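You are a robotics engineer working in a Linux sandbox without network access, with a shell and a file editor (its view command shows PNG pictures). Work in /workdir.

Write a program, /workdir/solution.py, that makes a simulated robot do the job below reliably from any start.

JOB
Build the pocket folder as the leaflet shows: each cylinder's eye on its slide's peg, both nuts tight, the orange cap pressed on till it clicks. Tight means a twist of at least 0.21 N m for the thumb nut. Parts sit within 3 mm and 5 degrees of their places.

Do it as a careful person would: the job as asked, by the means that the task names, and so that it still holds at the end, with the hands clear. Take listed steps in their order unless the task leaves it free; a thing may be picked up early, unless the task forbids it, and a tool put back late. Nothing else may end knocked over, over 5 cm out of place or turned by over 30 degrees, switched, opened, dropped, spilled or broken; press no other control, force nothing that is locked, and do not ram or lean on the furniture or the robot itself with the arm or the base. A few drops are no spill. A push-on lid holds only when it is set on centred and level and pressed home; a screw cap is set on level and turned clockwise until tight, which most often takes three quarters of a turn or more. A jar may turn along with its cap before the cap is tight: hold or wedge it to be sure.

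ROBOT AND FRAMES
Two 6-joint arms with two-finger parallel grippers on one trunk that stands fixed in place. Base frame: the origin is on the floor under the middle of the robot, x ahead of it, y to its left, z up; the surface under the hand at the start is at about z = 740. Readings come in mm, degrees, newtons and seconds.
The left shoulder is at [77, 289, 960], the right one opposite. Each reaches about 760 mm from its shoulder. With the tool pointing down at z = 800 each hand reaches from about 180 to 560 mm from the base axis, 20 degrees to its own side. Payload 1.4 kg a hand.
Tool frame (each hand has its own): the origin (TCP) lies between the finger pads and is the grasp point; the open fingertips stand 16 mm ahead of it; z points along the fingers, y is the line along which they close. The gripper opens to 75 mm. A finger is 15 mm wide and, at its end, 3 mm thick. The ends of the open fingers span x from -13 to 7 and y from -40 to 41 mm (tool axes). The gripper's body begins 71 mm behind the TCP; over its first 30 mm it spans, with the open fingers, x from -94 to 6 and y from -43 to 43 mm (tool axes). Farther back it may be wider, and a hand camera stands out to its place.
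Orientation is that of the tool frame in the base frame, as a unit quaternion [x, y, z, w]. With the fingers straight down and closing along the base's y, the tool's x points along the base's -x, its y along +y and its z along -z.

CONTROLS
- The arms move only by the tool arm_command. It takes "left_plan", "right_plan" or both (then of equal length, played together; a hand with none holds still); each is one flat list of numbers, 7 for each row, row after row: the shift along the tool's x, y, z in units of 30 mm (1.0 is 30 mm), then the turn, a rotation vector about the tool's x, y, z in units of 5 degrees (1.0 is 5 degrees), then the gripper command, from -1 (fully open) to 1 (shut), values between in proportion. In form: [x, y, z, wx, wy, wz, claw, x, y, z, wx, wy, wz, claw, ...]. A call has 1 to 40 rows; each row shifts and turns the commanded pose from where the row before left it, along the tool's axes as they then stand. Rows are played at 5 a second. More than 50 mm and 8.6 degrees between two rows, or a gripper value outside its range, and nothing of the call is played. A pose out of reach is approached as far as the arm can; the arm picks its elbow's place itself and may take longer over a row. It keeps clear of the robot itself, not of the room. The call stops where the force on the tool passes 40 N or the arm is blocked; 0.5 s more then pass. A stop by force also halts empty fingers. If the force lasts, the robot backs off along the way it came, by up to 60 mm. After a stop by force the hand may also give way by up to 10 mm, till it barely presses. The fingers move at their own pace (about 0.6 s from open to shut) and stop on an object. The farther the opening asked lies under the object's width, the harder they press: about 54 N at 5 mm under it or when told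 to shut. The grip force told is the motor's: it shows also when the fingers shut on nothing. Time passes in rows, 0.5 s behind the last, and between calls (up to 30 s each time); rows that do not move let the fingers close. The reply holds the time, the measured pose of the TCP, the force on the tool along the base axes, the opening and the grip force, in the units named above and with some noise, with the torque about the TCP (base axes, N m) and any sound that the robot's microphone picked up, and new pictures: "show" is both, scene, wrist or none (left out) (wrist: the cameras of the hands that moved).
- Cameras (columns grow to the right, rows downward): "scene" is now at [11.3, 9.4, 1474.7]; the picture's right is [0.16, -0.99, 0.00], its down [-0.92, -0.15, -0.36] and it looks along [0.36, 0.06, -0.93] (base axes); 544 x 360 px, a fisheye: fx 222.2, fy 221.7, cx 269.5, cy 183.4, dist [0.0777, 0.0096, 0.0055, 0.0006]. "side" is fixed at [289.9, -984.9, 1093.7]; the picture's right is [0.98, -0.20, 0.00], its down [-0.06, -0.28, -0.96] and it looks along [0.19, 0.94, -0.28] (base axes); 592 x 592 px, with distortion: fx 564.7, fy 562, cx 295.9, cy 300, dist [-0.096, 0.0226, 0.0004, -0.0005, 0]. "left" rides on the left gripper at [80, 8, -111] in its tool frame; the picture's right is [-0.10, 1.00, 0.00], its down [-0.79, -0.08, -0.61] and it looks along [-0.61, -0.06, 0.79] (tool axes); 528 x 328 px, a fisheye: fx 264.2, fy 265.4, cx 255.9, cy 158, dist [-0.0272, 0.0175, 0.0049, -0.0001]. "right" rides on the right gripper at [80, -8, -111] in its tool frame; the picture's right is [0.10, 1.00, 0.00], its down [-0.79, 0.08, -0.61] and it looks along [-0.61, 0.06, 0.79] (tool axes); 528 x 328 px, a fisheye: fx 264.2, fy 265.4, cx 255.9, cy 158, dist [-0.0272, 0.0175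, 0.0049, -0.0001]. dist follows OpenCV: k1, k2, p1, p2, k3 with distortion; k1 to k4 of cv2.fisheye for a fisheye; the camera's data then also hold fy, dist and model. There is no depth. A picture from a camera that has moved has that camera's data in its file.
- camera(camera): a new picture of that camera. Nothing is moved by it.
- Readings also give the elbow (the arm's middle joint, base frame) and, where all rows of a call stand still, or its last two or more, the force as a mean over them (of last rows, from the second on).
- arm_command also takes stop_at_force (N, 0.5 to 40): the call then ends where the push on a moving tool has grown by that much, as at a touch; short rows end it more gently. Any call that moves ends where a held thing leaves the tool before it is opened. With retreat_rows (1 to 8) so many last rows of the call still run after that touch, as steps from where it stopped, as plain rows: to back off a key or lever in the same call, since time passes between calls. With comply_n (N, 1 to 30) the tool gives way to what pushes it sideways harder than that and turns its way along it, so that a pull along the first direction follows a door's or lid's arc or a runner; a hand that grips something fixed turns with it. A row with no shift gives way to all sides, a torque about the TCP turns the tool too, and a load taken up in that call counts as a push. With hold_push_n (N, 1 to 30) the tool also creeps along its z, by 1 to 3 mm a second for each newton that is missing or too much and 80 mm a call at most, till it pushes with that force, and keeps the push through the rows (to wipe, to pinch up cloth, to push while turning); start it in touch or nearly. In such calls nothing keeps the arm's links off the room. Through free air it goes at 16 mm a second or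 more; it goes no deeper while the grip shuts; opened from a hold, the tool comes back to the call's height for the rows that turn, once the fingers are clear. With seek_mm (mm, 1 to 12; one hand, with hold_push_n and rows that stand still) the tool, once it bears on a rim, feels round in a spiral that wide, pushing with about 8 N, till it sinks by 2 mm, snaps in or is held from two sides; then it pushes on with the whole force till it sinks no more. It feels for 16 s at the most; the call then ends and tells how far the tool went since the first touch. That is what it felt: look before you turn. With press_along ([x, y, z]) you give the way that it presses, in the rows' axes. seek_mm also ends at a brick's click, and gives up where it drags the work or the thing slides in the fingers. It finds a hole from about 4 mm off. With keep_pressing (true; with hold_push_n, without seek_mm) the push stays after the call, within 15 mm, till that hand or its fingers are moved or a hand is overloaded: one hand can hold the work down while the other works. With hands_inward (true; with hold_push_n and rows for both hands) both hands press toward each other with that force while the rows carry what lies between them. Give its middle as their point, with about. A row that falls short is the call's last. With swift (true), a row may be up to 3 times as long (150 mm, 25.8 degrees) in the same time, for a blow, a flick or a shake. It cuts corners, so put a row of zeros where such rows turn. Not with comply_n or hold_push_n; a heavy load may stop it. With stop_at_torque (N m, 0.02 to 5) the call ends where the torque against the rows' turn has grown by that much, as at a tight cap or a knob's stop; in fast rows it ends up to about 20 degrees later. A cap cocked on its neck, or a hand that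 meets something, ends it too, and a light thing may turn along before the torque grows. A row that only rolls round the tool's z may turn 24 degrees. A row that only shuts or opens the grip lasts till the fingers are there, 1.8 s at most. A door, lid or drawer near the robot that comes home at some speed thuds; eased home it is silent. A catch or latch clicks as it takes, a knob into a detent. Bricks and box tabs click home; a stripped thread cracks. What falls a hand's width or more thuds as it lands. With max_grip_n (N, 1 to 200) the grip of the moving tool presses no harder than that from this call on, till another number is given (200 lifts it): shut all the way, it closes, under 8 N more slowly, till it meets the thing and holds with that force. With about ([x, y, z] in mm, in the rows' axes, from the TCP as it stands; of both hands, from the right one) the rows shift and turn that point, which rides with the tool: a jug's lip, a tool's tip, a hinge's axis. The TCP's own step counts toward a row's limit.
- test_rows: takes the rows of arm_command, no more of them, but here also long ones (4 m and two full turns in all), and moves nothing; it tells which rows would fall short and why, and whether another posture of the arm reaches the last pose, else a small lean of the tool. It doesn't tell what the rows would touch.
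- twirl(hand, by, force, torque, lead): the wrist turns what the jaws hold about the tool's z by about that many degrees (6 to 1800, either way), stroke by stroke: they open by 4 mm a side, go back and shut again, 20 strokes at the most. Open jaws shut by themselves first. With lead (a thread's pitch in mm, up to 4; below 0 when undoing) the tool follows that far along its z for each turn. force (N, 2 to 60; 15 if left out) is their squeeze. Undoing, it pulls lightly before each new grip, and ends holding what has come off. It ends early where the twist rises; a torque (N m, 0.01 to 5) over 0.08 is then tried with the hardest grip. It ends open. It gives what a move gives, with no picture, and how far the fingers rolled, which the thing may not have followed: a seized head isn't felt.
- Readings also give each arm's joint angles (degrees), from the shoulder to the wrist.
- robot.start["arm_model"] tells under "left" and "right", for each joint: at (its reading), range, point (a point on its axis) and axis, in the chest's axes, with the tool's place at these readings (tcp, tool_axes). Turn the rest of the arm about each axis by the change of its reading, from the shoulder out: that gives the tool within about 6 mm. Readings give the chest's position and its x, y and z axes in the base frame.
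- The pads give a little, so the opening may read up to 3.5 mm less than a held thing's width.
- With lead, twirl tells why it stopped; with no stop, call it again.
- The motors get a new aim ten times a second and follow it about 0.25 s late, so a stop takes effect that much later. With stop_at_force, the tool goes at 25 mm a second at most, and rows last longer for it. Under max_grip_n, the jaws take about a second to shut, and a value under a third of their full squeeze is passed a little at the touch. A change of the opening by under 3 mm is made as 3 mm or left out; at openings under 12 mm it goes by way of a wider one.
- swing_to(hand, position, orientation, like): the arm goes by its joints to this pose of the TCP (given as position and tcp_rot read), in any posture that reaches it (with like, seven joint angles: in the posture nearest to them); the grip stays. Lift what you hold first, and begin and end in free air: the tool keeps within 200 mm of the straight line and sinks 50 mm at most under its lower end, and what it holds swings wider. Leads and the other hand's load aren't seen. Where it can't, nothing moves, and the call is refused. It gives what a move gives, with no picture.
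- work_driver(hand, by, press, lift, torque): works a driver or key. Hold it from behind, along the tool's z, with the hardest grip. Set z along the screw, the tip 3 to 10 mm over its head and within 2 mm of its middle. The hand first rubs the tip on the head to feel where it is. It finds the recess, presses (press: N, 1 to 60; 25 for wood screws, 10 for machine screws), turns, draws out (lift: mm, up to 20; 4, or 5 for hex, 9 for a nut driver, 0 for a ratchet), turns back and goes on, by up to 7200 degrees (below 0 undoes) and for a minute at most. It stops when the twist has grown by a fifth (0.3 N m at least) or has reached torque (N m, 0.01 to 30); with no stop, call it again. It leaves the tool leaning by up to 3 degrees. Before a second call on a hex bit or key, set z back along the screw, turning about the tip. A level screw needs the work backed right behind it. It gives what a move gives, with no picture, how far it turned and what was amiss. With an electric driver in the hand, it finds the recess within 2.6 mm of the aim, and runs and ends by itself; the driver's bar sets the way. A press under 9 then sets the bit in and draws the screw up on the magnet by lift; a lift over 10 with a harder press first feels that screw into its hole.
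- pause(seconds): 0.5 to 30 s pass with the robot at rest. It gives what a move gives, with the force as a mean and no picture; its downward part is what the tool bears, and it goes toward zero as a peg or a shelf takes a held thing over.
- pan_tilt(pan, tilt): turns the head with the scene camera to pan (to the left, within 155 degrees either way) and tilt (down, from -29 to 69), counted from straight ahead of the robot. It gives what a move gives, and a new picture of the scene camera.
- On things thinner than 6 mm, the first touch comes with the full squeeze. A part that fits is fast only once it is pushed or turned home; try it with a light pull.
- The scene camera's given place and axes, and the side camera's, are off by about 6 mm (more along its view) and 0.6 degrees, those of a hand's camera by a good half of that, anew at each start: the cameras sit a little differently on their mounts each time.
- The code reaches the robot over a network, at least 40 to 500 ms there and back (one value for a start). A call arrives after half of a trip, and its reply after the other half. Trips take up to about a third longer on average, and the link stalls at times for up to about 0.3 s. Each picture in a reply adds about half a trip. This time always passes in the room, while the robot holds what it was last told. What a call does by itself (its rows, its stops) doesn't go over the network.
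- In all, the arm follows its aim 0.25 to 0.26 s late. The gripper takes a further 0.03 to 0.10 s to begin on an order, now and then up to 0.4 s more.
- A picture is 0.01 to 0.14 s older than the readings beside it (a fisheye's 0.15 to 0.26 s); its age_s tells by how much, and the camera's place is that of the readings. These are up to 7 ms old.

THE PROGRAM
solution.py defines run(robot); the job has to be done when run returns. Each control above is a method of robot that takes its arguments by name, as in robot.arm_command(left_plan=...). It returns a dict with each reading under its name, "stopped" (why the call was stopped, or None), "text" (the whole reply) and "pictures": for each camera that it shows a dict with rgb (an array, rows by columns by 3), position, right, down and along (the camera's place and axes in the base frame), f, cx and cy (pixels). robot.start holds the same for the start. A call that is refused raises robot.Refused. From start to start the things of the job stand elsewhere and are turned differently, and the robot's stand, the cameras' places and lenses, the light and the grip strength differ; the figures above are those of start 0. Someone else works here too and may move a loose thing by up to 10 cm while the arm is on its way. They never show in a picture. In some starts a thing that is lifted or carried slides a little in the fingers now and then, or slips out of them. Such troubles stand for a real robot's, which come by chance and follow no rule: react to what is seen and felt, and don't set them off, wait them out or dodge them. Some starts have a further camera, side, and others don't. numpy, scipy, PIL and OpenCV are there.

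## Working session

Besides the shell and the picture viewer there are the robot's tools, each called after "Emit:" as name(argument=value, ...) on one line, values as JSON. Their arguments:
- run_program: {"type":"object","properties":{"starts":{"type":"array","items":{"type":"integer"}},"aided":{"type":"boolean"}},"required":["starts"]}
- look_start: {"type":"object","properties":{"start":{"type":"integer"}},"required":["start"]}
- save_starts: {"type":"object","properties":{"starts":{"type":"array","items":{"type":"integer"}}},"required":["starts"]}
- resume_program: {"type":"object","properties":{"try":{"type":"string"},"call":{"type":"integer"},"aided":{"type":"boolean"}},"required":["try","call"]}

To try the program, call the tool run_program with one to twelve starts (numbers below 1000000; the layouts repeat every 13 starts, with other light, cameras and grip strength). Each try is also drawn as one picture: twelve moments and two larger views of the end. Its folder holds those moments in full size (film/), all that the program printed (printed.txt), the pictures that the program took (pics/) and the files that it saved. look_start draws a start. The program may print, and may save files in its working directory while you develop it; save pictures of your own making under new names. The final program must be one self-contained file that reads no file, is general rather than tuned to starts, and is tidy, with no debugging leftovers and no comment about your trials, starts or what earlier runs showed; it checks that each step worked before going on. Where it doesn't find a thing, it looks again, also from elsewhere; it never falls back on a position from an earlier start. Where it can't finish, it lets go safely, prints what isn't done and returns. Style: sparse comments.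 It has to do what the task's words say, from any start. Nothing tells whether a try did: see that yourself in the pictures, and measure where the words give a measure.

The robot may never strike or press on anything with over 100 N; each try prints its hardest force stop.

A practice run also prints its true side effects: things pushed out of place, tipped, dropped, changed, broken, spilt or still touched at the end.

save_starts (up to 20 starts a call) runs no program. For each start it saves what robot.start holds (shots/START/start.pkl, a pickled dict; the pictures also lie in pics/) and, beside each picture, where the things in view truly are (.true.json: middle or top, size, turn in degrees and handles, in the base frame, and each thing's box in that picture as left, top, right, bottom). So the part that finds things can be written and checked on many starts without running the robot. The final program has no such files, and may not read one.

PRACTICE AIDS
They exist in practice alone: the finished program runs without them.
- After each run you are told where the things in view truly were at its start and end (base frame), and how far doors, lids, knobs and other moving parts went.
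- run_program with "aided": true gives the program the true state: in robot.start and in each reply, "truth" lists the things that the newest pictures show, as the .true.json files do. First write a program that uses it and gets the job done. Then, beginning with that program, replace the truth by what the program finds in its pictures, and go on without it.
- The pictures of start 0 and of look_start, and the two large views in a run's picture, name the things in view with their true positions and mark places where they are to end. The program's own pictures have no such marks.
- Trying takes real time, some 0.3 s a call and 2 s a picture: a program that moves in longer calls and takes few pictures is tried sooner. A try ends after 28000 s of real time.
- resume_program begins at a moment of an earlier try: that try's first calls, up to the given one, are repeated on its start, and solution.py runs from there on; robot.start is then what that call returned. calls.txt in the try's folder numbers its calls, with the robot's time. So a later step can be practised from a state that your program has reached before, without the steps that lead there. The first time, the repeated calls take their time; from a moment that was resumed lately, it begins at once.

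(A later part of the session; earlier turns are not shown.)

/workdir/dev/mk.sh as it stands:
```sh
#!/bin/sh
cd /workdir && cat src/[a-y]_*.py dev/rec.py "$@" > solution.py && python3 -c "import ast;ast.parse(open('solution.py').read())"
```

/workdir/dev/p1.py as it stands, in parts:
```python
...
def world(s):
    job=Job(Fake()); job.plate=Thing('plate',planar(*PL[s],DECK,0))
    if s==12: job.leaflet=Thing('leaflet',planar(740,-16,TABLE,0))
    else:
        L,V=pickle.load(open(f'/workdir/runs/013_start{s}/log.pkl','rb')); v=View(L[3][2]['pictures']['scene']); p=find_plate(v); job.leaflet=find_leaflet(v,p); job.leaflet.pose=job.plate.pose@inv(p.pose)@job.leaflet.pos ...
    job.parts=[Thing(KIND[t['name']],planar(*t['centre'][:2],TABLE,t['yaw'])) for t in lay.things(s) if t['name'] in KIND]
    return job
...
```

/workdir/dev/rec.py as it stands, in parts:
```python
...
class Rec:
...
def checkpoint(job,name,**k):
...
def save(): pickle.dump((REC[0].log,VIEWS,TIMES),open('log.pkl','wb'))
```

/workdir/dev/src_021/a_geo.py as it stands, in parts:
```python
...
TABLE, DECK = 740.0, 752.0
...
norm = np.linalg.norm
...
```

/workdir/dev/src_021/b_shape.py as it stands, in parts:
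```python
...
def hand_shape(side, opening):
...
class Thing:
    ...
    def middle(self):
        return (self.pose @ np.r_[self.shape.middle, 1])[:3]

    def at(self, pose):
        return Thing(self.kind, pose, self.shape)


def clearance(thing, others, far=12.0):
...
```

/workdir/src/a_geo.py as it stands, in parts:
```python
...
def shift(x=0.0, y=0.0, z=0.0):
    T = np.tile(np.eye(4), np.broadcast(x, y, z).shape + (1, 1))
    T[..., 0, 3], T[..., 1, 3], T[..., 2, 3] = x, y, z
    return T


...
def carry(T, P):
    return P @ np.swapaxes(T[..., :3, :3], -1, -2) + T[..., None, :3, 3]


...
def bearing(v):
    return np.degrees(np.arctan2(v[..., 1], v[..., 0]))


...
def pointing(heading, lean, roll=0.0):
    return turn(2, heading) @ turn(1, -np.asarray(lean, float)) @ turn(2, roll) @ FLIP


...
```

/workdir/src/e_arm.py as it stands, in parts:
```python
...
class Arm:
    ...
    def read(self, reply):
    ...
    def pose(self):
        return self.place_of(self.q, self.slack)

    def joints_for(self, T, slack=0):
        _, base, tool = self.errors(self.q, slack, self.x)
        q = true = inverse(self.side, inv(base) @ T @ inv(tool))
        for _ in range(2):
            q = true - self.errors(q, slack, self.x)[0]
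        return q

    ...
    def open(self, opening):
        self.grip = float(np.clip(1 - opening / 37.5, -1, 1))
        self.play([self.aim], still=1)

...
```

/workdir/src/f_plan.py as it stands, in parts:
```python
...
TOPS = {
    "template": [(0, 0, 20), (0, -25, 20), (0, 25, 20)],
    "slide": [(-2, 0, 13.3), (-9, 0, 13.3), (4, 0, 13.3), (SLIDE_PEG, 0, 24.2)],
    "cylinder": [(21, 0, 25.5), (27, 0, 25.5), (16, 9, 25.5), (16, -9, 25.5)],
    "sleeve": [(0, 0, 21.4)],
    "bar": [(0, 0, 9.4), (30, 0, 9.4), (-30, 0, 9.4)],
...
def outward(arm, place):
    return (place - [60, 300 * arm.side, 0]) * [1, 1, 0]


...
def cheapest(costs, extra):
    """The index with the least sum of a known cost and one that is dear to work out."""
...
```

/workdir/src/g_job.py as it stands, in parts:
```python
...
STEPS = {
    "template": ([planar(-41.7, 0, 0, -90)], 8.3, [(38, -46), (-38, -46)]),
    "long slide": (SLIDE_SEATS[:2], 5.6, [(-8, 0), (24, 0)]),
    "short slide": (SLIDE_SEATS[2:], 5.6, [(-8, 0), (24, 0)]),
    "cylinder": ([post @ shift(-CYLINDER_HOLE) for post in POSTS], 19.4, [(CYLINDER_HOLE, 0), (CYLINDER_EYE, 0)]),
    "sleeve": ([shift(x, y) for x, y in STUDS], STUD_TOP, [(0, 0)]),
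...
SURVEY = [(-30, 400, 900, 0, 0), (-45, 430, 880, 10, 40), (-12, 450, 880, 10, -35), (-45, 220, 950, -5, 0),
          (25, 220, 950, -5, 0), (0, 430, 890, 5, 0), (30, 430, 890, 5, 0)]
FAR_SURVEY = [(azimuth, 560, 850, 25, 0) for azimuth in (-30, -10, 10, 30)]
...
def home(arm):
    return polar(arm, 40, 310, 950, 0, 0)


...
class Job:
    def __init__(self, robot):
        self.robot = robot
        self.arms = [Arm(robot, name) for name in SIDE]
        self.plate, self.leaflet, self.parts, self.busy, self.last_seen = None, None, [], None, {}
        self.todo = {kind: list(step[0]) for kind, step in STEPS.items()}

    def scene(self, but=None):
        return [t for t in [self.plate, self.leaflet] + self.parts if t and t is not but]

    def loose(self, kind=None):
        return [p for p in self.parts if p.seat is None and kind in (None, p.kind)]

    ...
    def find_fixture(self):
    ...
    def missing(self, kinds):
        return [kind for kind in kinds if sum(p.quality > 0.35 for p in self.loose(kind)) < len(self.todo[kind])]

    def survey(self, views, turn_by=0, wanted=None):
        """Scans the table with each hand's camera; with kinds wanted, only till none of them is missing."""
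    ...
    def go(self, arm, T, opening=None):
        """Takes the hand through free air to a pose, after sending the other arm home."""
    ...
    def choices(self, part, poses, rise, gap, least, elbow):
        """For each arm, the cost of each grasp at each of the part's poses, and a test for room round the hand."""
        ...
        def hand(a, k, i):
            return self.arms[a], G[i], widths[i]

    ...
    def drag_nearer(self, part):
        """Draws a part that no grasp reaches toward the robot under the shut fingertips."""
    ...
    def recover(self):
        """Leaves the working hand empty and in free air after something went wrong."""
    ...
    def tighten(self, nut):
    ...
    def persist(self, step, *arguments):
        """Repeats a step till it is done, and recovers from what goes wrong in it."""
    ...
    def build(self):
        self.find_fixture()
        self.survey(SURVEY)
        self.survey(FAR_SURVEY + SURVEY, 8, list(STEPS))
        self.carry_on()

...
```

```bash
cd /workdir; sed -n 301,600p src/g_job.py; cat dev/p1.py dev/p4.py dev/lay.py dev/sv.py dev/lib.py
```

```text
        """Leaves the working hand empty and in free air after something went wrong."""
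        arm = self.busy
        part = arm.held
        if part and arm.opening > arm.width - 6:
            arm.relax()
            arm.rise(max(DECK + 55 - (arm.pose @ arm.hold)[2, 3], 5))
            part.pose = arm.pose @ arm.hold
            _, pose = free_spot(part, self.scene(part), [(arm, inv(arm.hold), arm.width)])
            if pose is None:
                raise Trouble("there is no place to put the %s down" % part.kind)
            return self.put_down(arm, pose)
        if part:
            part.pose, arm.held = arm.pose @ arm.hold, None
            self.forget(part)
        arm.let_go(arm.opening + (12 if arm.grip == 1 else 0))

    # ------------------------------------------------------------ fitting

    def line_up(self, arm, pose, pins):
        """Hovers with the held part about to land on the pose, as a picture confirms."""
        for attempt in range(5):
            arm.poise(pose @ inv(arm.hold), 9, carry(arm.hold, pins), 0.45)
            self.check_hold(arm)
            dbg(' lined', round(arm.landing_miss(pose @ inv(arm.hold), carry(arm.hold, pins)), 2), untwist(inv(pose) @ arm.held.pose))  #D
            if arm.landing_miss(pose @ inv(arm.hold), carry(arm.hold, pins)) < 0.7 + 0.1 * attempt:
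                return

    def insert(self, arm, seat):
        """Lowers the held part over its pins, and aims anew while it stands on them."""
        part = arm.held
        _, entry, pins = STEPS[part.kind]
        pins = np.c_[pins, np.zeros(len(pins))]
        rest, sliding = THREAD if part.kind == "nut" else 0, "slide" in part.kind

        def misses():
            return carry(arm.pose @ arm.hold, pins) - carry(seat, pins)

        def height():
            return misses()[:, 2].mean()

        self.go(arm, shift(z=entry + 28) @ seat @ inv(arm.hold))
        arm.arrive(arm.reachable(shift(z=entry + 16) @ seat @ inv(arm.hold)), 0.9)
        self.check_hold(arm)
        offsets = list(SEARCH)
        for attempt in range(len(SEARCH)):
            if hand_room(arm, seat @ inv(arm.hold), arm.width + 4, self.scene(part)) < 0.1:
                raise Trouble("the %s sits badly in the fingers" % part.kind)
            self.line_up(arm, shift(*offsets[0], entry) @ seat, pins)
            if not arm.dip(height() - entry + 4):
                dbg(' stands', untwist(inv(seat) @ arm.pose @ arm.hold))  #D
                arm.press(5)
            for shake in 1, 2, 3, None:
                last = entry + 1
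                while rest + 1 < height() < last - 3:
                    last = height()
                    dbg(' down', untwist(inv(seat) @ arm.pose @ arm.hold))  #D
                    arm.glide(shift(z=max(last - 12, rest - 2)) @ seat @ inv(arm.hold))
                arm.press(5)
                self.check_hold(arm)
                dbg(' touch', np.round(offsets[0], 1), untwist(inv(seat) @ part.pose), arm.reply[arm.name + '_contact_force'])  #D
                entered = misses()[:, 2].max() < entry - 3 and norm(misses()[:, :2], axis=1).max() < 2
                if sliding or not shake or not entered or misses()[:, 2].max() < rest + 2.5:
                    break
                arm.wiggle(3, 2 + shake)
            if misses()[:, 2].max() < rest + 3.2 and norm(misses()[:, :2], axis=1).max() < 3:
                if not sliding or abs(misses().mean(0) @ seat[:3, 0]) < 0.8 + 0.1 * attempt:
                    return
            else:
                del offsets[0]
            arm.relax()
            arm.rise(entry + 8 - height())
        raise Trouble("the %s would not go on" % part.kind)

    def snap_on(self, arm):
        """Presses the held cap home; tells whether it clicked."""
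        for force in range(9, 34, 4):
            arm.press(force)
            dbg(' press', force, arm.reply[arm.name + '_contact_force'])  #D
            if arm.clicked:
                break
        for share in 0.5, 0.1:
            arm.press(force * share)
        return arm.clicked

    # ------------------------------------------------------------ nuts

    def plan_stroke(self, nut):
        """The arm and the tool poses, in the nut's frame, of a long and easy clockwise stroke."""
        options = []
        for arm in self.arms:
            out = bearing(outward(arm, nut.middle)) - bearing(nut.pose[:3, 0])
            for lean in range(15, 46, 5):
                for half in range(32, 89, 8):
                    stroke = pinch(0, 0, 4, out + np.arange(half, -half - 1, -8), lean)
                    options.append((arm, stroke, 320 / half + (lean / 20) ** 2 + reach_cost(arm, nut.pose @ stroke, 0, 36).max() / 2))

        def room(i):
            return max(room_cost(options[i][0], T, NUT_OPENING, self.scene(nut), 1) for T in nut.pose @ options[i][1][::2]) / 4

        _, best = cheapest(np.array([cost for *_, cost in options]), room)
        if not best:
            raise Trouble("a nut cannot be turned where it is")
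        dbg('STROKE', options[best[0]][0].name, len(options[best[0]][1]) * 8 - 8, tilt(options[best[0]][1][0] @ FLIP))  #D
        return options[best[0]][:2]

    def nut_height(self, arm, nut):
        self.look(arm, {nut: sigmas(0, 0, 2, 0, 0, 0)})
        return (nut.pose - nut.seat)[2, 3]

    def straddle(self, arm, nut, grasp):
        self.go(arm, shift(z=30) @ nut.pose @ grasp, NUT_OPENING)
        self.nut_height(arm, nut)
        for attempt in range(4):
            arm.hover(shift(z=18) @ nut.pose @ grasp)
            arm.glide(nut.pose @ grasp)
            self.nut_height(arm, nut)
            dbg(' straddle', untwist(inv(nut.pose @ grasp) @ arm.pose))  #D
            if norm((arm.pose - nut.pose @ grasp)[:3, 3]) < 3 + attempt / 2:
                return
            arm.rise(20)
        raise Trouble("the fingers would not settle round a nut")

    def run_down(self, arm, nut, stroke):
        """Turns the nut with a light grip, stroke by stroke, till it resists; returns the twist read in free strokes."""
        trim, heights, twists = np.zeros(6), [], [0.1]
        while len(heights) < 8 or heights[-1] < heights[-8] - 0.5:
            path = arm.reachable(nut.pose @ stroke)
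            arm.grip = 1.0
            try:
                arm.play([arm.aim] + arm.aims(path[1:], 2), 1.4, max_grip_n=20, stop_at_torque=0.2)
            except Trouble:
                dbg(' stopped', arm.reply[arm.name + '_ft_torque'], truth(arm.reply, 'nut'))  #D
                break
            twists.append(arm.torque[2])
            dbg(' turned', arm.reply[arm.name + '_ft_torque'], arm.opening, untwist(inv(nut.pose @ stroke[-1]) @ arm.pose).round(1), truth(arm.reply, 'nut'))  #D
            if not heights:
                self.look(arm)
            arm.grip = 1 - NUT_OPENING / 37.5
            back = np.array(arm.aims(path[-2::-1])) + trim * np.linspace(0, 1, len(path) - 1)[:, None]
            arm.play([arm.aim] + list(back), 1.4)
            trim += 0.6 * np.clip(path[0] - arm.q, -1, 1)
            heights.append(self.nut_height(arm, nut))
            dbg(' back', round(heights[-1], 1), untwist(inv(nut.pose @ stroke[0]) @ arm.pose).round(1))  #D
            if norm((arm.pose - nut.pose @ stroke[0])[:3, 3]) > 5.5:
                arm.rise(20)
                self.straddle(arm, nut, stroke[0])
        return np.clip(np.median(twists), 0.05, 0.25)

    def twist_tight(self, arm, nut, friction):
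        """Turns the nut on in small steps with a firm grip; returns the twist that it bore."""
        arm.relax()
        arm.shut()
        start, twists, borne = arm.pose, [0.0], 0.0
        for angle in np.arange(2, 45, 1.5):
            arm.play([arm.idle(arm.joints_for(nut.pose @ turn(2, -angle) @ inv(nut.pose) @ start, arm.slack))], still=2)
            dbg(' twist', angle, arm.torque, (arm.aim - arm.q).round(1), truth(arm.reply, 'nut'))  #D
            twists.append(arm.torque[2] - friction)
            borne = max(borne, min(twists[-2:]))
            if borne > 0.37:
                break
        return borne if abs(arm.opening - 26.5) < 3 else 0.0

    def tighten(self, nut):
        nut.pose = shift(z=np.clip((nut.pose - nut.seat)[2, 3], 0, THREAD + 1)) @ nut.seat
        arm, stroke = self.plan_stroke(nut)
        self.straddle(arm, nut, stroke[0])
        friction = self.run_down(arm, nut, stroke)
        arm.let_go(NUT_OPENING)
        if self.nut_height(arm, nut) < 1.5:
            self.straddle(arm, nut, stroke[len(stroke) // 2 - 3])
            borne = self.twist_tight(arm, nut, friction)
            arm.let_go(NUT_OPENING)
            if self.nut_height(arm, nut) < 1.5 and borne > 0.3:
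                print("Nut tight at about %.2f N m." % borne)
                return
        raise Trouble("a nut is not yet tight")

    # ------------------------------------------------------------ the steps

    def seat_for(self, kind, seat):
        """The seat in the base frame; a cylinder's is shared out between its post and the peg of its slide."""
        seat = self.plate.pose @ seat
        if kind == "cylinder":
            pegs = [carry(inv(seat) @ p.pose, np.array([[SLIDE_PEG, 0, 0]]))[0] for p in self.parts if "slide" in p.kind]
            x, y, _ = np.clip(min((peg - [CYLINDER_EYE, 0, 0] for peg in pegs), key=norm), -1.2, 1.2)
            seat = seat @ planar(CYLINDER_HOLE + x / 3, 0, 0, np.degrees(y / (CYLINDER_EYE - CYLINDER_HOLE))) @ shift(-CYLINDER_HOLE)
        return seat

    def advance(self, kind):
        """Brings a part of the kind a step nearer to a free seat, or onto it."""
        seats = self.todo[kind]
        if not self.loose(kind) or self.missing([kind]) and kind in self.last_seen:
            self.search(kind)
        goals = np.vstack([variants(kind, self.seat_for(kind, seat)) for seat in seats])
        plans = [self.plan(part, goals) + (part,) for part in sorted(self.loose(kind), key=lambda p: -p.quality)[:len(seats)]]
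        cost, hand, goal, direct, part = min(plans, key=lambda plan: plan[0])
        if not hand:
            return self.drag_nearer(part)
        arm, grasp, width = hand
        dbg('PLAN', kind, part.middle, round(cost, 1), arm.name, direct, tilt(grasp @ FLIP).round(), width, arm.joints_for(part.pose @ grasp).round(), arm.joints_for(goal @ grasp).round())  #D
        if not self.pick(arm, part, grasp, width):
            return
        if not direct:
            return self.put_down(arm, goal)
        arm.clicked = False
        self.insert(arm, goal)
        clicked = kind != "cap" or self.snap_on(arm)
        self.release(arm)
        part.pose = shift(z=THREAD if kind == "nut" else 0) @ goal
        expected = part.pose
        shown = any(part in self.look(arm, {part: sigmas(k, k, k, k, k, 0 if kind in ROUND else k)}).shown for k in (1.5, 4))
        miss = untwist(inv(expected) @ part.pose)
        dbg('SEATED', kind, shown, clicked, miss, truth(arm.reply, kind))  #D
        if not shown:
            self.forget(part)
        if not (shown and clicked and norm(miss[:3]) < 2.8 and norm(miss[3:]) < 4.5):
            raise Trouble("the %s is not home" % kind)
        part.seat = goal
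        del seats[int(np.argmin([norm((self.plate.pose @ seat - goal)[:3, 3]) for seat in seats]))]
        return True

    def persist(self, step, *arguments):
        """Repeats a step till it is done, and recovers from what goes wrong in it."""
        failures = 0
        for attempt in range(25):
            try:
                if step(*arguments):
                    return
            except Trouble as trouble:
                print("Trying again: %s." % trouble)
                failures += 1
                self.recover()
                if failures > 6:
                    raise
        raise Trouble("a step made no headway")

    def build(self):
        self.find_fixture()
        self.survey(SURVEY)
        self.survey(FAR_SURVEY + SURVEY, 8, list(STEPS))
        self.carry_on()

    def carry_on(self):
        for kind, seats in self.todo.items():
            while seats:
                checkpoint(self, 'before', kind=kind)  #D
                if kind == STOP[0]: return  #D
                self.persist(self.advance, kind)
            for nut in [p for p in self.parts if p.kind == kind == "nut" and p.seat is not None]:
                checkpoint(self, 'tighten', kind=kind)  #D
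                self.persist(lambda: self.tighten(nut) or True)
        self.go(self.busy, home(self.busy))


from lib import *
import lay
from d1 import PL
LEAF={}
class Fake:
    def __init__(s): s.start=pickle.load(open('/workdir/shots/0/start.pkl','rb'))
def world(s):
    job=Job(Fake()); job.plate=Thing('plate',planar(*PL[s],DECK,0))
    if s==12: job.leaflet=Thing('leaflet',planar(740,-16,TABLE,0))
    else:
        L,V=pickle.load(open(f'/workdir/runs/013_start{s}/log.pkl','rb')); v=View(L[3][2]['pictures']['scene']); p=find_plate(v); job.leaflet=find_leaflet(v,p); job.leaflet.pose=job.plate.pose@inv(p.pose)@job.leaflet.pose
    job.parts=[Thing(KIND[t['name']],planar(*t['centre'][:2],TABLE,t['yaw'])) for t in lay.things(s) if t['name'] in KIND]
    return job
if __name__=='__main__':
 for s in map(int,sys.argv[1:]):
    job=world(s); t0=time.time(); out=[]
    for kind,seats in job.todo.items():
        n=0
        while seats and n<20:
            n+=1
            goals=np.vstack([variants(kind,job.plate.pose@seat) for seat in seats])
            plans=[job.plan(p,goals)+(p,) for p in job.loose(kind)]
            if not plans: out.append('MISSING'); break
            cost,hand,goal,direct,part=min(plans,key=lambda p:p[0])
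            if not hand:
                r=np.hypot(part.middle[0]-60,abs(part.middle[1])-300)
                try:
                    arm,T,d=plan_drag(job.arms,part,job.scene(part)); q=arm.joints_for(T); out.append(f'[{kind[:3]} r{r:.0f} lean{tilt(T@FLIP):.0f} q3={q[2]:.0f} q6={q[5]:.0f} d{norm(d):.0f}]'); part.pose=shift(*d)@part.pose
                except Trouble: out.append(f'[{kind[:3]} FAIL {r:.0f}]'); seats.pop(); job.parts.remove(part)
                continue
            arm,G,w=hand
            out.append(f'{kind[:3]}{"" if direct else "*"}{"X" if w==39.7 else ""}{arm.name[0]}{tilt(G@FLIP):.0f}:{cost:.0f}'); part.pose=goal; job.busy=arm
            if direct: part.seat=goal; del seats[int(np.argmin([norm((job.plate.pose@seat-goal)[:3,3]) for seat in seats]))]
    print(s,f'{time.time()-t0:.0f}s',*out,flush=True)
from p1 import *
for k in STEPS:
    t0=time.time(); G,w,c=grasps(k); print(k,len(G),round(time.time()-t0,1),{x:(w==x).sum() for x in set(w)})
job=world(10); arm=job.arms[1]
for part in job.loose():
    out=outward(arm,part.middle)
    if norm(out)>710 and part.middle[1]<0:
        top=carry(part.pose,np.array(TOPS[part.kind],float))[0]+unit(out)*4
        for roll,tip in {0: (7, 0, 16), 90: (2, -2.8, 16), -90: (2, 2.8, 16)}.items():
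            for lean in range(50,76,5):
                T=shift(*top)@pointing(bearing(out),lean,roll)@shift(*-np.array(tip)); hand=Thing('hand',T,hand_shape(-1,0))
                print(part.kind,roll,lean,arm.joints_for(T).round(),'floor',(carry(T,hand.shape.cloud)[:,2].min()-TABLE).round(1),'self',round(clearance(hand,[part.at(shift(z=-5)@part.pose)]),1),[(t.kind,round(clearance(hand,[t]),1)) for t in job.scene(part) if clearance(hand,[t])<12])
import json,glob,numpy as np,pickle,sys
def things(s):
    T={}
    for f in glob.glob(f'/workdir/shots/{s}/pics/*.true.json'):
        d=json.load(open(f)); d=d if isinstance(d,list) else d.get('things',d)
        for t in d: T[(t['name'],tuple(t['centre']))]=t
    return list(T.values())
if __name__=='__main__':
  for s in range(26):
    T=things(s); o=[]; lf=None
    for t in T:
        x,y,z=t['centre']; r=np.hypot(x-60,abs(y)-300)
        if t['name']=='leaflet': lf=(t['centre'],t['yaw'],t['size'])
        elif r>660: o.append(f"{t['name'].split()[-1][:3]}{t['name'][0]} {r:.0f} ({x:.0f},{y:.0f}) rel{(t['yaw']-np.degrees(np.arctan2(y-300*np.sign(y),x-60))+180)%360-180:.0f}")
    print(s,len(T),lf,'|',' | '.join(o))
from lib import *
def load(run=None):
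    d=sorted(glob.glob(f'/workdir/runs/{run or ""}*/log.pkl'))[-1]; return pickle.load(open(d,'rb'))[:2]
def getview(L,V,k):
    d=V[k]; v=View(L[d['i']][2]['pictures'][d['h']]); v.pose=d['pose']; v.free&=np.unpackbits(d['free']).reshape(v.free.shape)>0
    return v,[Thing(kind,pose) for kind,pose,_ in d['things']]
if __name__=='__main__':
    run,mode,ks=sys.argv[1],sys.argv[2],list(map(int,sys.argv[3:])); L,V=load(run if run!='-' else None); ims=[]
    for k in ks:
        v,th=getview(L,V,k)
        if 'r' in mode: th=[]
        im=draw(v,th,3.5)[330:930,630:1230] if 'z' in mode else draw(v,th,1.8 if len(ks)<=4 else 1.2)
        im=im.copy(); cv2.putText(im,str(k),(5,20),0,.7,(0,255,255),2); ims.append(im)
    sheet(ims,3 if 'z' in mode or len(ks)>4 else 2)
import glob,os,pickle,sys,time
os.environ['OMP_NUM_THREADS']='1'
dbg=lambda *a: None
exec(''.join(open(f).read() for f in sorted(glob.glob('/workdir/src/[a-y]_*.py'))))
np.set_printoptions(precision=2,suppress=True,linewidth=180)
KIND={'pocket template':'template','long folding slide':'long slide','short folding slide':'short slide','air cylinder':'cylinder','bridge bar':'bar','spacer sleeve':'sleeve','thumb nut':'nut','size coding cap':'cap'}
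def draw(view,things,sc=2,flip=True,mask=False):
    im=cv2.resize(view.rgb[...,::-1],None,fx=sc,fy=sc,interpolation=cv2.INTER_CUBIC)
    for t in things:
        for u,v in view.outline(t,things)[1]:
            cv2.circle(im,(int(((u+.5)*sc-.5)*16),int(((v+.5)*sc-.5)*16)),10,(255,0,255),-1,cv2.LINE_AA,4)
    if mask:
        m=cv2.resize(view.free.astype(np.uint8),None,fx=sc,fy=sc,interpolation=cv2.INTER_NEAREST)
        im[cv2.morphologyEx(m,cv2.MORPH_GRADIENT,np.ones((2,2)))>0]=(0,255,255)
    return im[::-1,::-1].copy() if flip else im
def sheet(ims,cols,name='a'):
    H=max(i.shape[0] for i in ims); W=max(i.shape[1] for i in ims)
    M=np.zeros((H*((len(ims)+cols-1)//cols),W*cols,3),np.uint8)
    for k,im in enumerate(ims): M[k//cols*H:k//cols*H+im.shape[0],k%cols*W:k%cols*W+im.shape[1]]=im
    cv2.imwrite(f'/workdir/v/{name}.png',M)
def readT(r,h):
    T=shift(*r[h+'_position']); T[:3,:3]=Rotation.from_quat(r[h+'_tcp_rot']).as_matrix(); return T
```

```bash
cd /workdir; cat > src/h_run.py <<'E'
def run(robot):
    job = Job(robot)
    try:
        job.build()
        print("The pocket folder is built.")
    except Trouble as trouble:
        print("Stopped: %s. Not done: %s." % (trouble, ", ".join(job.undone())))
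    job.withdraw()
E
python3 - <<'E'
import re
p='/workdir/src/g_job.py'; s=open(p).read()
s=s.replace('''                self.persist(lambda: self.tighten(nut) or True)
        self.go(self.busy, home(self.busy))
''','''                self.persist(self.tighten, nut)

    def undone(self):
        return ["%d x %s" % (len(seats), kind) for kind, seats in self.todo.items() if seats] + ["tightening the nuts"] * (self.tight < 2)

    def withdraw(self):
        """Leaves the hands empty and clear of the work."""
        for attempt in range(3 if self.busy else 0):
            try:
                if self.busy.held or attempt:
                    self.recover()
                return self.go(self.busy, home(self.busy))
            except Trouble as trouble:
                print("While withdrawing: %s." % trouble)
''')
s=s.replace('''                print("Nut tight at about %.2f N m." % borne)
                return
''','''                print("Nut tight at about %.2f N m." % borne)
                self.tight += 1
                return True
''')
s=s.replace('''        self.todo = {kind: list(step[0]) for kind, step in STEPS.items()}
''','''        self.todo, self.tight = {kind: list(step[0]) for kind, step in STEPS.items()}, 0
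''')
open(p,'w').write(s)
E
cat > dev/full.py <<'E'
_run=run
def run(robot):
    REC[0]=Rec(robot)
    try: _run(REC[0])
    finally: save()
E
cat > dev/p5.py <<'E'
from p1 import *
job=world(5); arm=job.arms[1]
part=max(job.loose('cylinder'),key=lambda p:norm(outward(arm,p.middle)) if p.middle[1]<0 else 0)
print(part.middle,bearing(part.pose[:3,0]),job.leaflet.pose[:3,3],bearing(job.leaflet.pose[:3,0]))
print([(t.kind,t.middle.round(),round(clearance(part,[t],80.),1)) for t in job.scene(part) if clearance(part,[t],80.)<80])
out=outward(arm,part.middle)
for top in carry(part.pose,np.array(TOPS[part.kind],float)):
  for roll,tip in {0: (7, 0, 16), 90: (2, 2.8, 16), -90: (2, -2.8, 16)}.items():
    for lean in range(50,76,10):
        T=shift(*top)@pointing(bearing(out),lean,roll)@shift(*-np.array(tip)); hand=Thing('hand',T,hand_shape(-1,0))
        print(top.round(),roll,lean,arm.joints_for(T).round(),'floor',(carry(T,hand.shape.cloud)[:,2].min()-TABLE).round(1),'self',round(clearance(hand,[part.at(shift(z=-5)@part.pose)]),1),[(t.kind,round(clearance(hand,[t]),1)) for t in job.scene(part) if clearance(hand,[t])<12])
E
cd dev; python3 p5.py; ls /workdir/shots/5/pics
```

```text
[ 798.9  -232.11  756.85] 46.0 [710.35  54.83 740.  ] -3.3549242189868
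[('leaflet', array([805.,  49., 872.]), np.float64(26.8)), ('sleeve', array([ 708., -214.,  751.]), np.float64(64.9)), ('cap', array([ 694., -284.,  751.]), np.float64(71.5))]
[ 814. -217.  766.] 0 50 [  6.  89. -98. 139.  91.   1.] floor 25.5 self 2.2 []
[ 814. -217.  766.] 0 60 [  7.  92. -36.  63.  91.   1.] floor 10.3 self 1.3 [('cylinder', np.float64(11.7))]
[ 814. -217.  766.] 0 70 [ 7. 97. 10.  3. 91.  0.] floor -18.6 self 0.4 []
[ 814. -217.  766.] 90 50 [ 11.  93. -45.  83.  94. -86.] floor 25.5 self 1.1 [('leaflet', np.float64(-22.0))]
[ 814. -217.  766.] 90 60 [ 11.  97.  -2.  25.  95. -87.] floor 25.5 self 0.1 [('leaflet', np.float64(-17.8)), ('sleeve', np.float64(10.3))]
[ 814. -217.  766.] 90 70 [ 11.  94.  29. -13.  95. -88.] floor 15.8 self -0.2 [('leaflet', np.float64(-19.5)), ('sleeve', np.float64(-3.5))]
[ 814. -217.  766.] -90 50 [  2.  93. -41.  78.  88.  88.] floor 25.5 self 0.4 []
[ 814. -217.  766.] -90 60 [ 2. 97.  2. 21. 87. 88.] floor 25.5 self -0.9 [('sleeve', np.float64(11.6))]
[ 814. -217.  766.] -90 70 [  2.  93.  32. -15.  87.  89.] floor 15.8 self -1.9 [('sleeve', np.float64(-0.9)), ('cap', np.float64(6.0))]
[ 818. -213.  766.] 0 50 [   7.   89. -107.  148.   91.    1.] floor 25.5 self 5.0 [('leaflet', np.float64(7.7))]
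[ 818. -213.  766.] 0 60 [  7.  92. -45.  72.  91.   1.] floor 10.3 self 4.0 [('leaflet', np.float64(11.1)), ('cylinder', np.float64(9.5))]
[ 818. -213.  766.] 0 70 [ 7. 96.  1. 12. 92.  1.] floor -18.6 self 3.2 [('cylinder', np.float64(10.7))]
[ 818. -213.  766.] 90 50 [ 11.  93. -55.  92.  94. -86.] floor 25.5 self 4.0 [('leaflet', np.float64(-25.4))]
[ 818. -213.  766.] 90 60 [ 11.  97. -11.  34.  95. -87.] floor 25.5 self 3.8 [('leaflet', np.float64(-22.3))]
[ 818. -213.  766.] 90 70 [ 11. 102.  13.  -4.  96. -88.] floor 15.8 self 3.8 [('leaflet', np.float64(-23.5)), ('sleeve', np.float64(-2.0))]
[ 818. -213.  766.] -90 50 [  3.  93. -50.  87.  88.  88.] floor 25.5 self 2.6 []
[ 818. -213.  766.] -90 60 [ 3. 97. -6. 29. 88. 89.] floor 25.5 self 0.7 []
[ 818. -213.  766.] -90 70 [  3.  97.  24. -11.  87.  89.] floor 15.8 self -1.3 [('sleeve', np.float64(-1.3)), ('cap', np.float64(9.3))]
[ 804. -214.  766.] 0 50 [  7.  89. -80. 121.  91.   1.] floor 25.5 self 4.5 [('leaflet', np.float64(10.2))]
[ 804. -214.  766.] 0 60 [  7.  92. -18.  45.  91.   1.] floor 10.3 self 4.8 [('cylinder', np.float64(2.1))]
[ 804. -214.  766.] 0 70 [  7.  87.  33. -10.  92.   1.] floor -18.6 self 5.0 [('cylinder', np.float64(9.4))]
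[ 804. -214.  766.] 90 50 [ 11.  93. -28.  65.  95. -86.] floor 25.5 self 3.4 [('leaflet', np.float64(-16.7))]
[ 804. -214.  766.] 90 60 [ 11.  94.  21.   6.  95. -87.] floor 25.5 self 3.4 [('leaflet', np.float64(-12.3)), ('sleeve', np.float64(7.7))]
[ 804. -214.  766.] 90 70 [ 12.  89.  40. -19.  96. -88.] floor 15.8 self 3.4 [('leaflet', np.float64(-14.6)), ('sleeve', np.float64(-4.2))]
[ 804. -214.  766.] -90 50 [  3.  93. -23.  60.  88.  88.] floor 25.5 self -0.2 []
[ 804. -214.  766.] -90 60 [ 2. 90. 28.  2. 88. 89.] floor 25.5 self -0.1 [('sleeve', np.float64(7.7))]
[ 804. -214.  766.] -90 70 [  2.  88.  42. -20.  87.  89.] floor 15.8 self 0.1 [('sleeve', np.float64(-4.2)), ('cap', np.float64(-0.7))]
[ 817. -227.  766.] 0 50 [   6.   89. -102.  143.   90.    0.] floor 25.5 self 2.3 []
[ 817. -227.  766.] 0 60 [  6.  92. -39.  67.  90.   0.] floor 10.3 self 1.4 []
[ 817. -227.  766.] 0 70 [ 6. 97.  6.  7. 90.  0.] floor -18.6 self -0.1 []
[ 817. -227.  766.] 90 50 [ 10.  93. -48.  85.  93. -87.] floor 25.5 self 1.4 [('leaflet', np.float64(-21.4))]
[ 817. -227.  766.] 90 60 [ 10.  97.  -4.  27.  94. -88.] floor 25.5 self -0.1 [('leaflet', np.float64(-17.4))]
[ 817. -227.  766.] 90 70 [ 10.  95.  27. -12.  95. -88.] floor 15.8 self -1.7 [('leaflet', np.float64(-19.8)), ('sleeve', np.float64(-2.8))]
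[ 817. -227.  766.] -90 50 [  1.  93. -46.  84.  87.  87.] floor 25.5 self 1.4 []
[ 817. -227.  766.] -90 60 [ 1. 97. -3. 26. 87. 88.] floor 25.5 self -0.1 []
[ 817. -227.  766.] -90 70 [  1.  95.  28. -13.  86.  89.] floor 15.8 self -1.7 [('sleeve', np.float64(8.7)), ('cap', np.float64(7.0))]
000_left.json
000_left.png
000_left.true.json
000_right.json
000_right.png
000_right.true.json
000_scene.json
000_scene.png
000_scene.true.json
000_side.json
000_side.png
000_side.true.json
```

```bash
cd /workdir; cat > dev/t7.py <<'E'
def run(robot):
    REC[0]=Rec(robot); job=Job(REC[0])
    try:
        job.find_fixture(); job.survey(SURVEY); job.survey(FAR_SURVEY + SURVEY, 8, list(STEPS))
        print('MISSING',job.missing(list(STEPS)))
        checkpoint(job,'surveyed')
        for rnd in range(3):
          for part in sorted(job.loose(),key=lambda p:min(norm(outward(a,p.middle)) for a in job.arms)):
            if part not in job.parts: continue
            picks,room=job.choices(part,part.pose[None],30,14,3,28)
            if cheapest(picks,room)[1] is None:
                try: job.drag_nearer(part)
                except Trouble as t:
                    print('TROUBLE',t); job.recover()
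        job.withdraw()
    finally: save()
E
dev/mk.sh dev/t7.py
```

```text
(no output)
```

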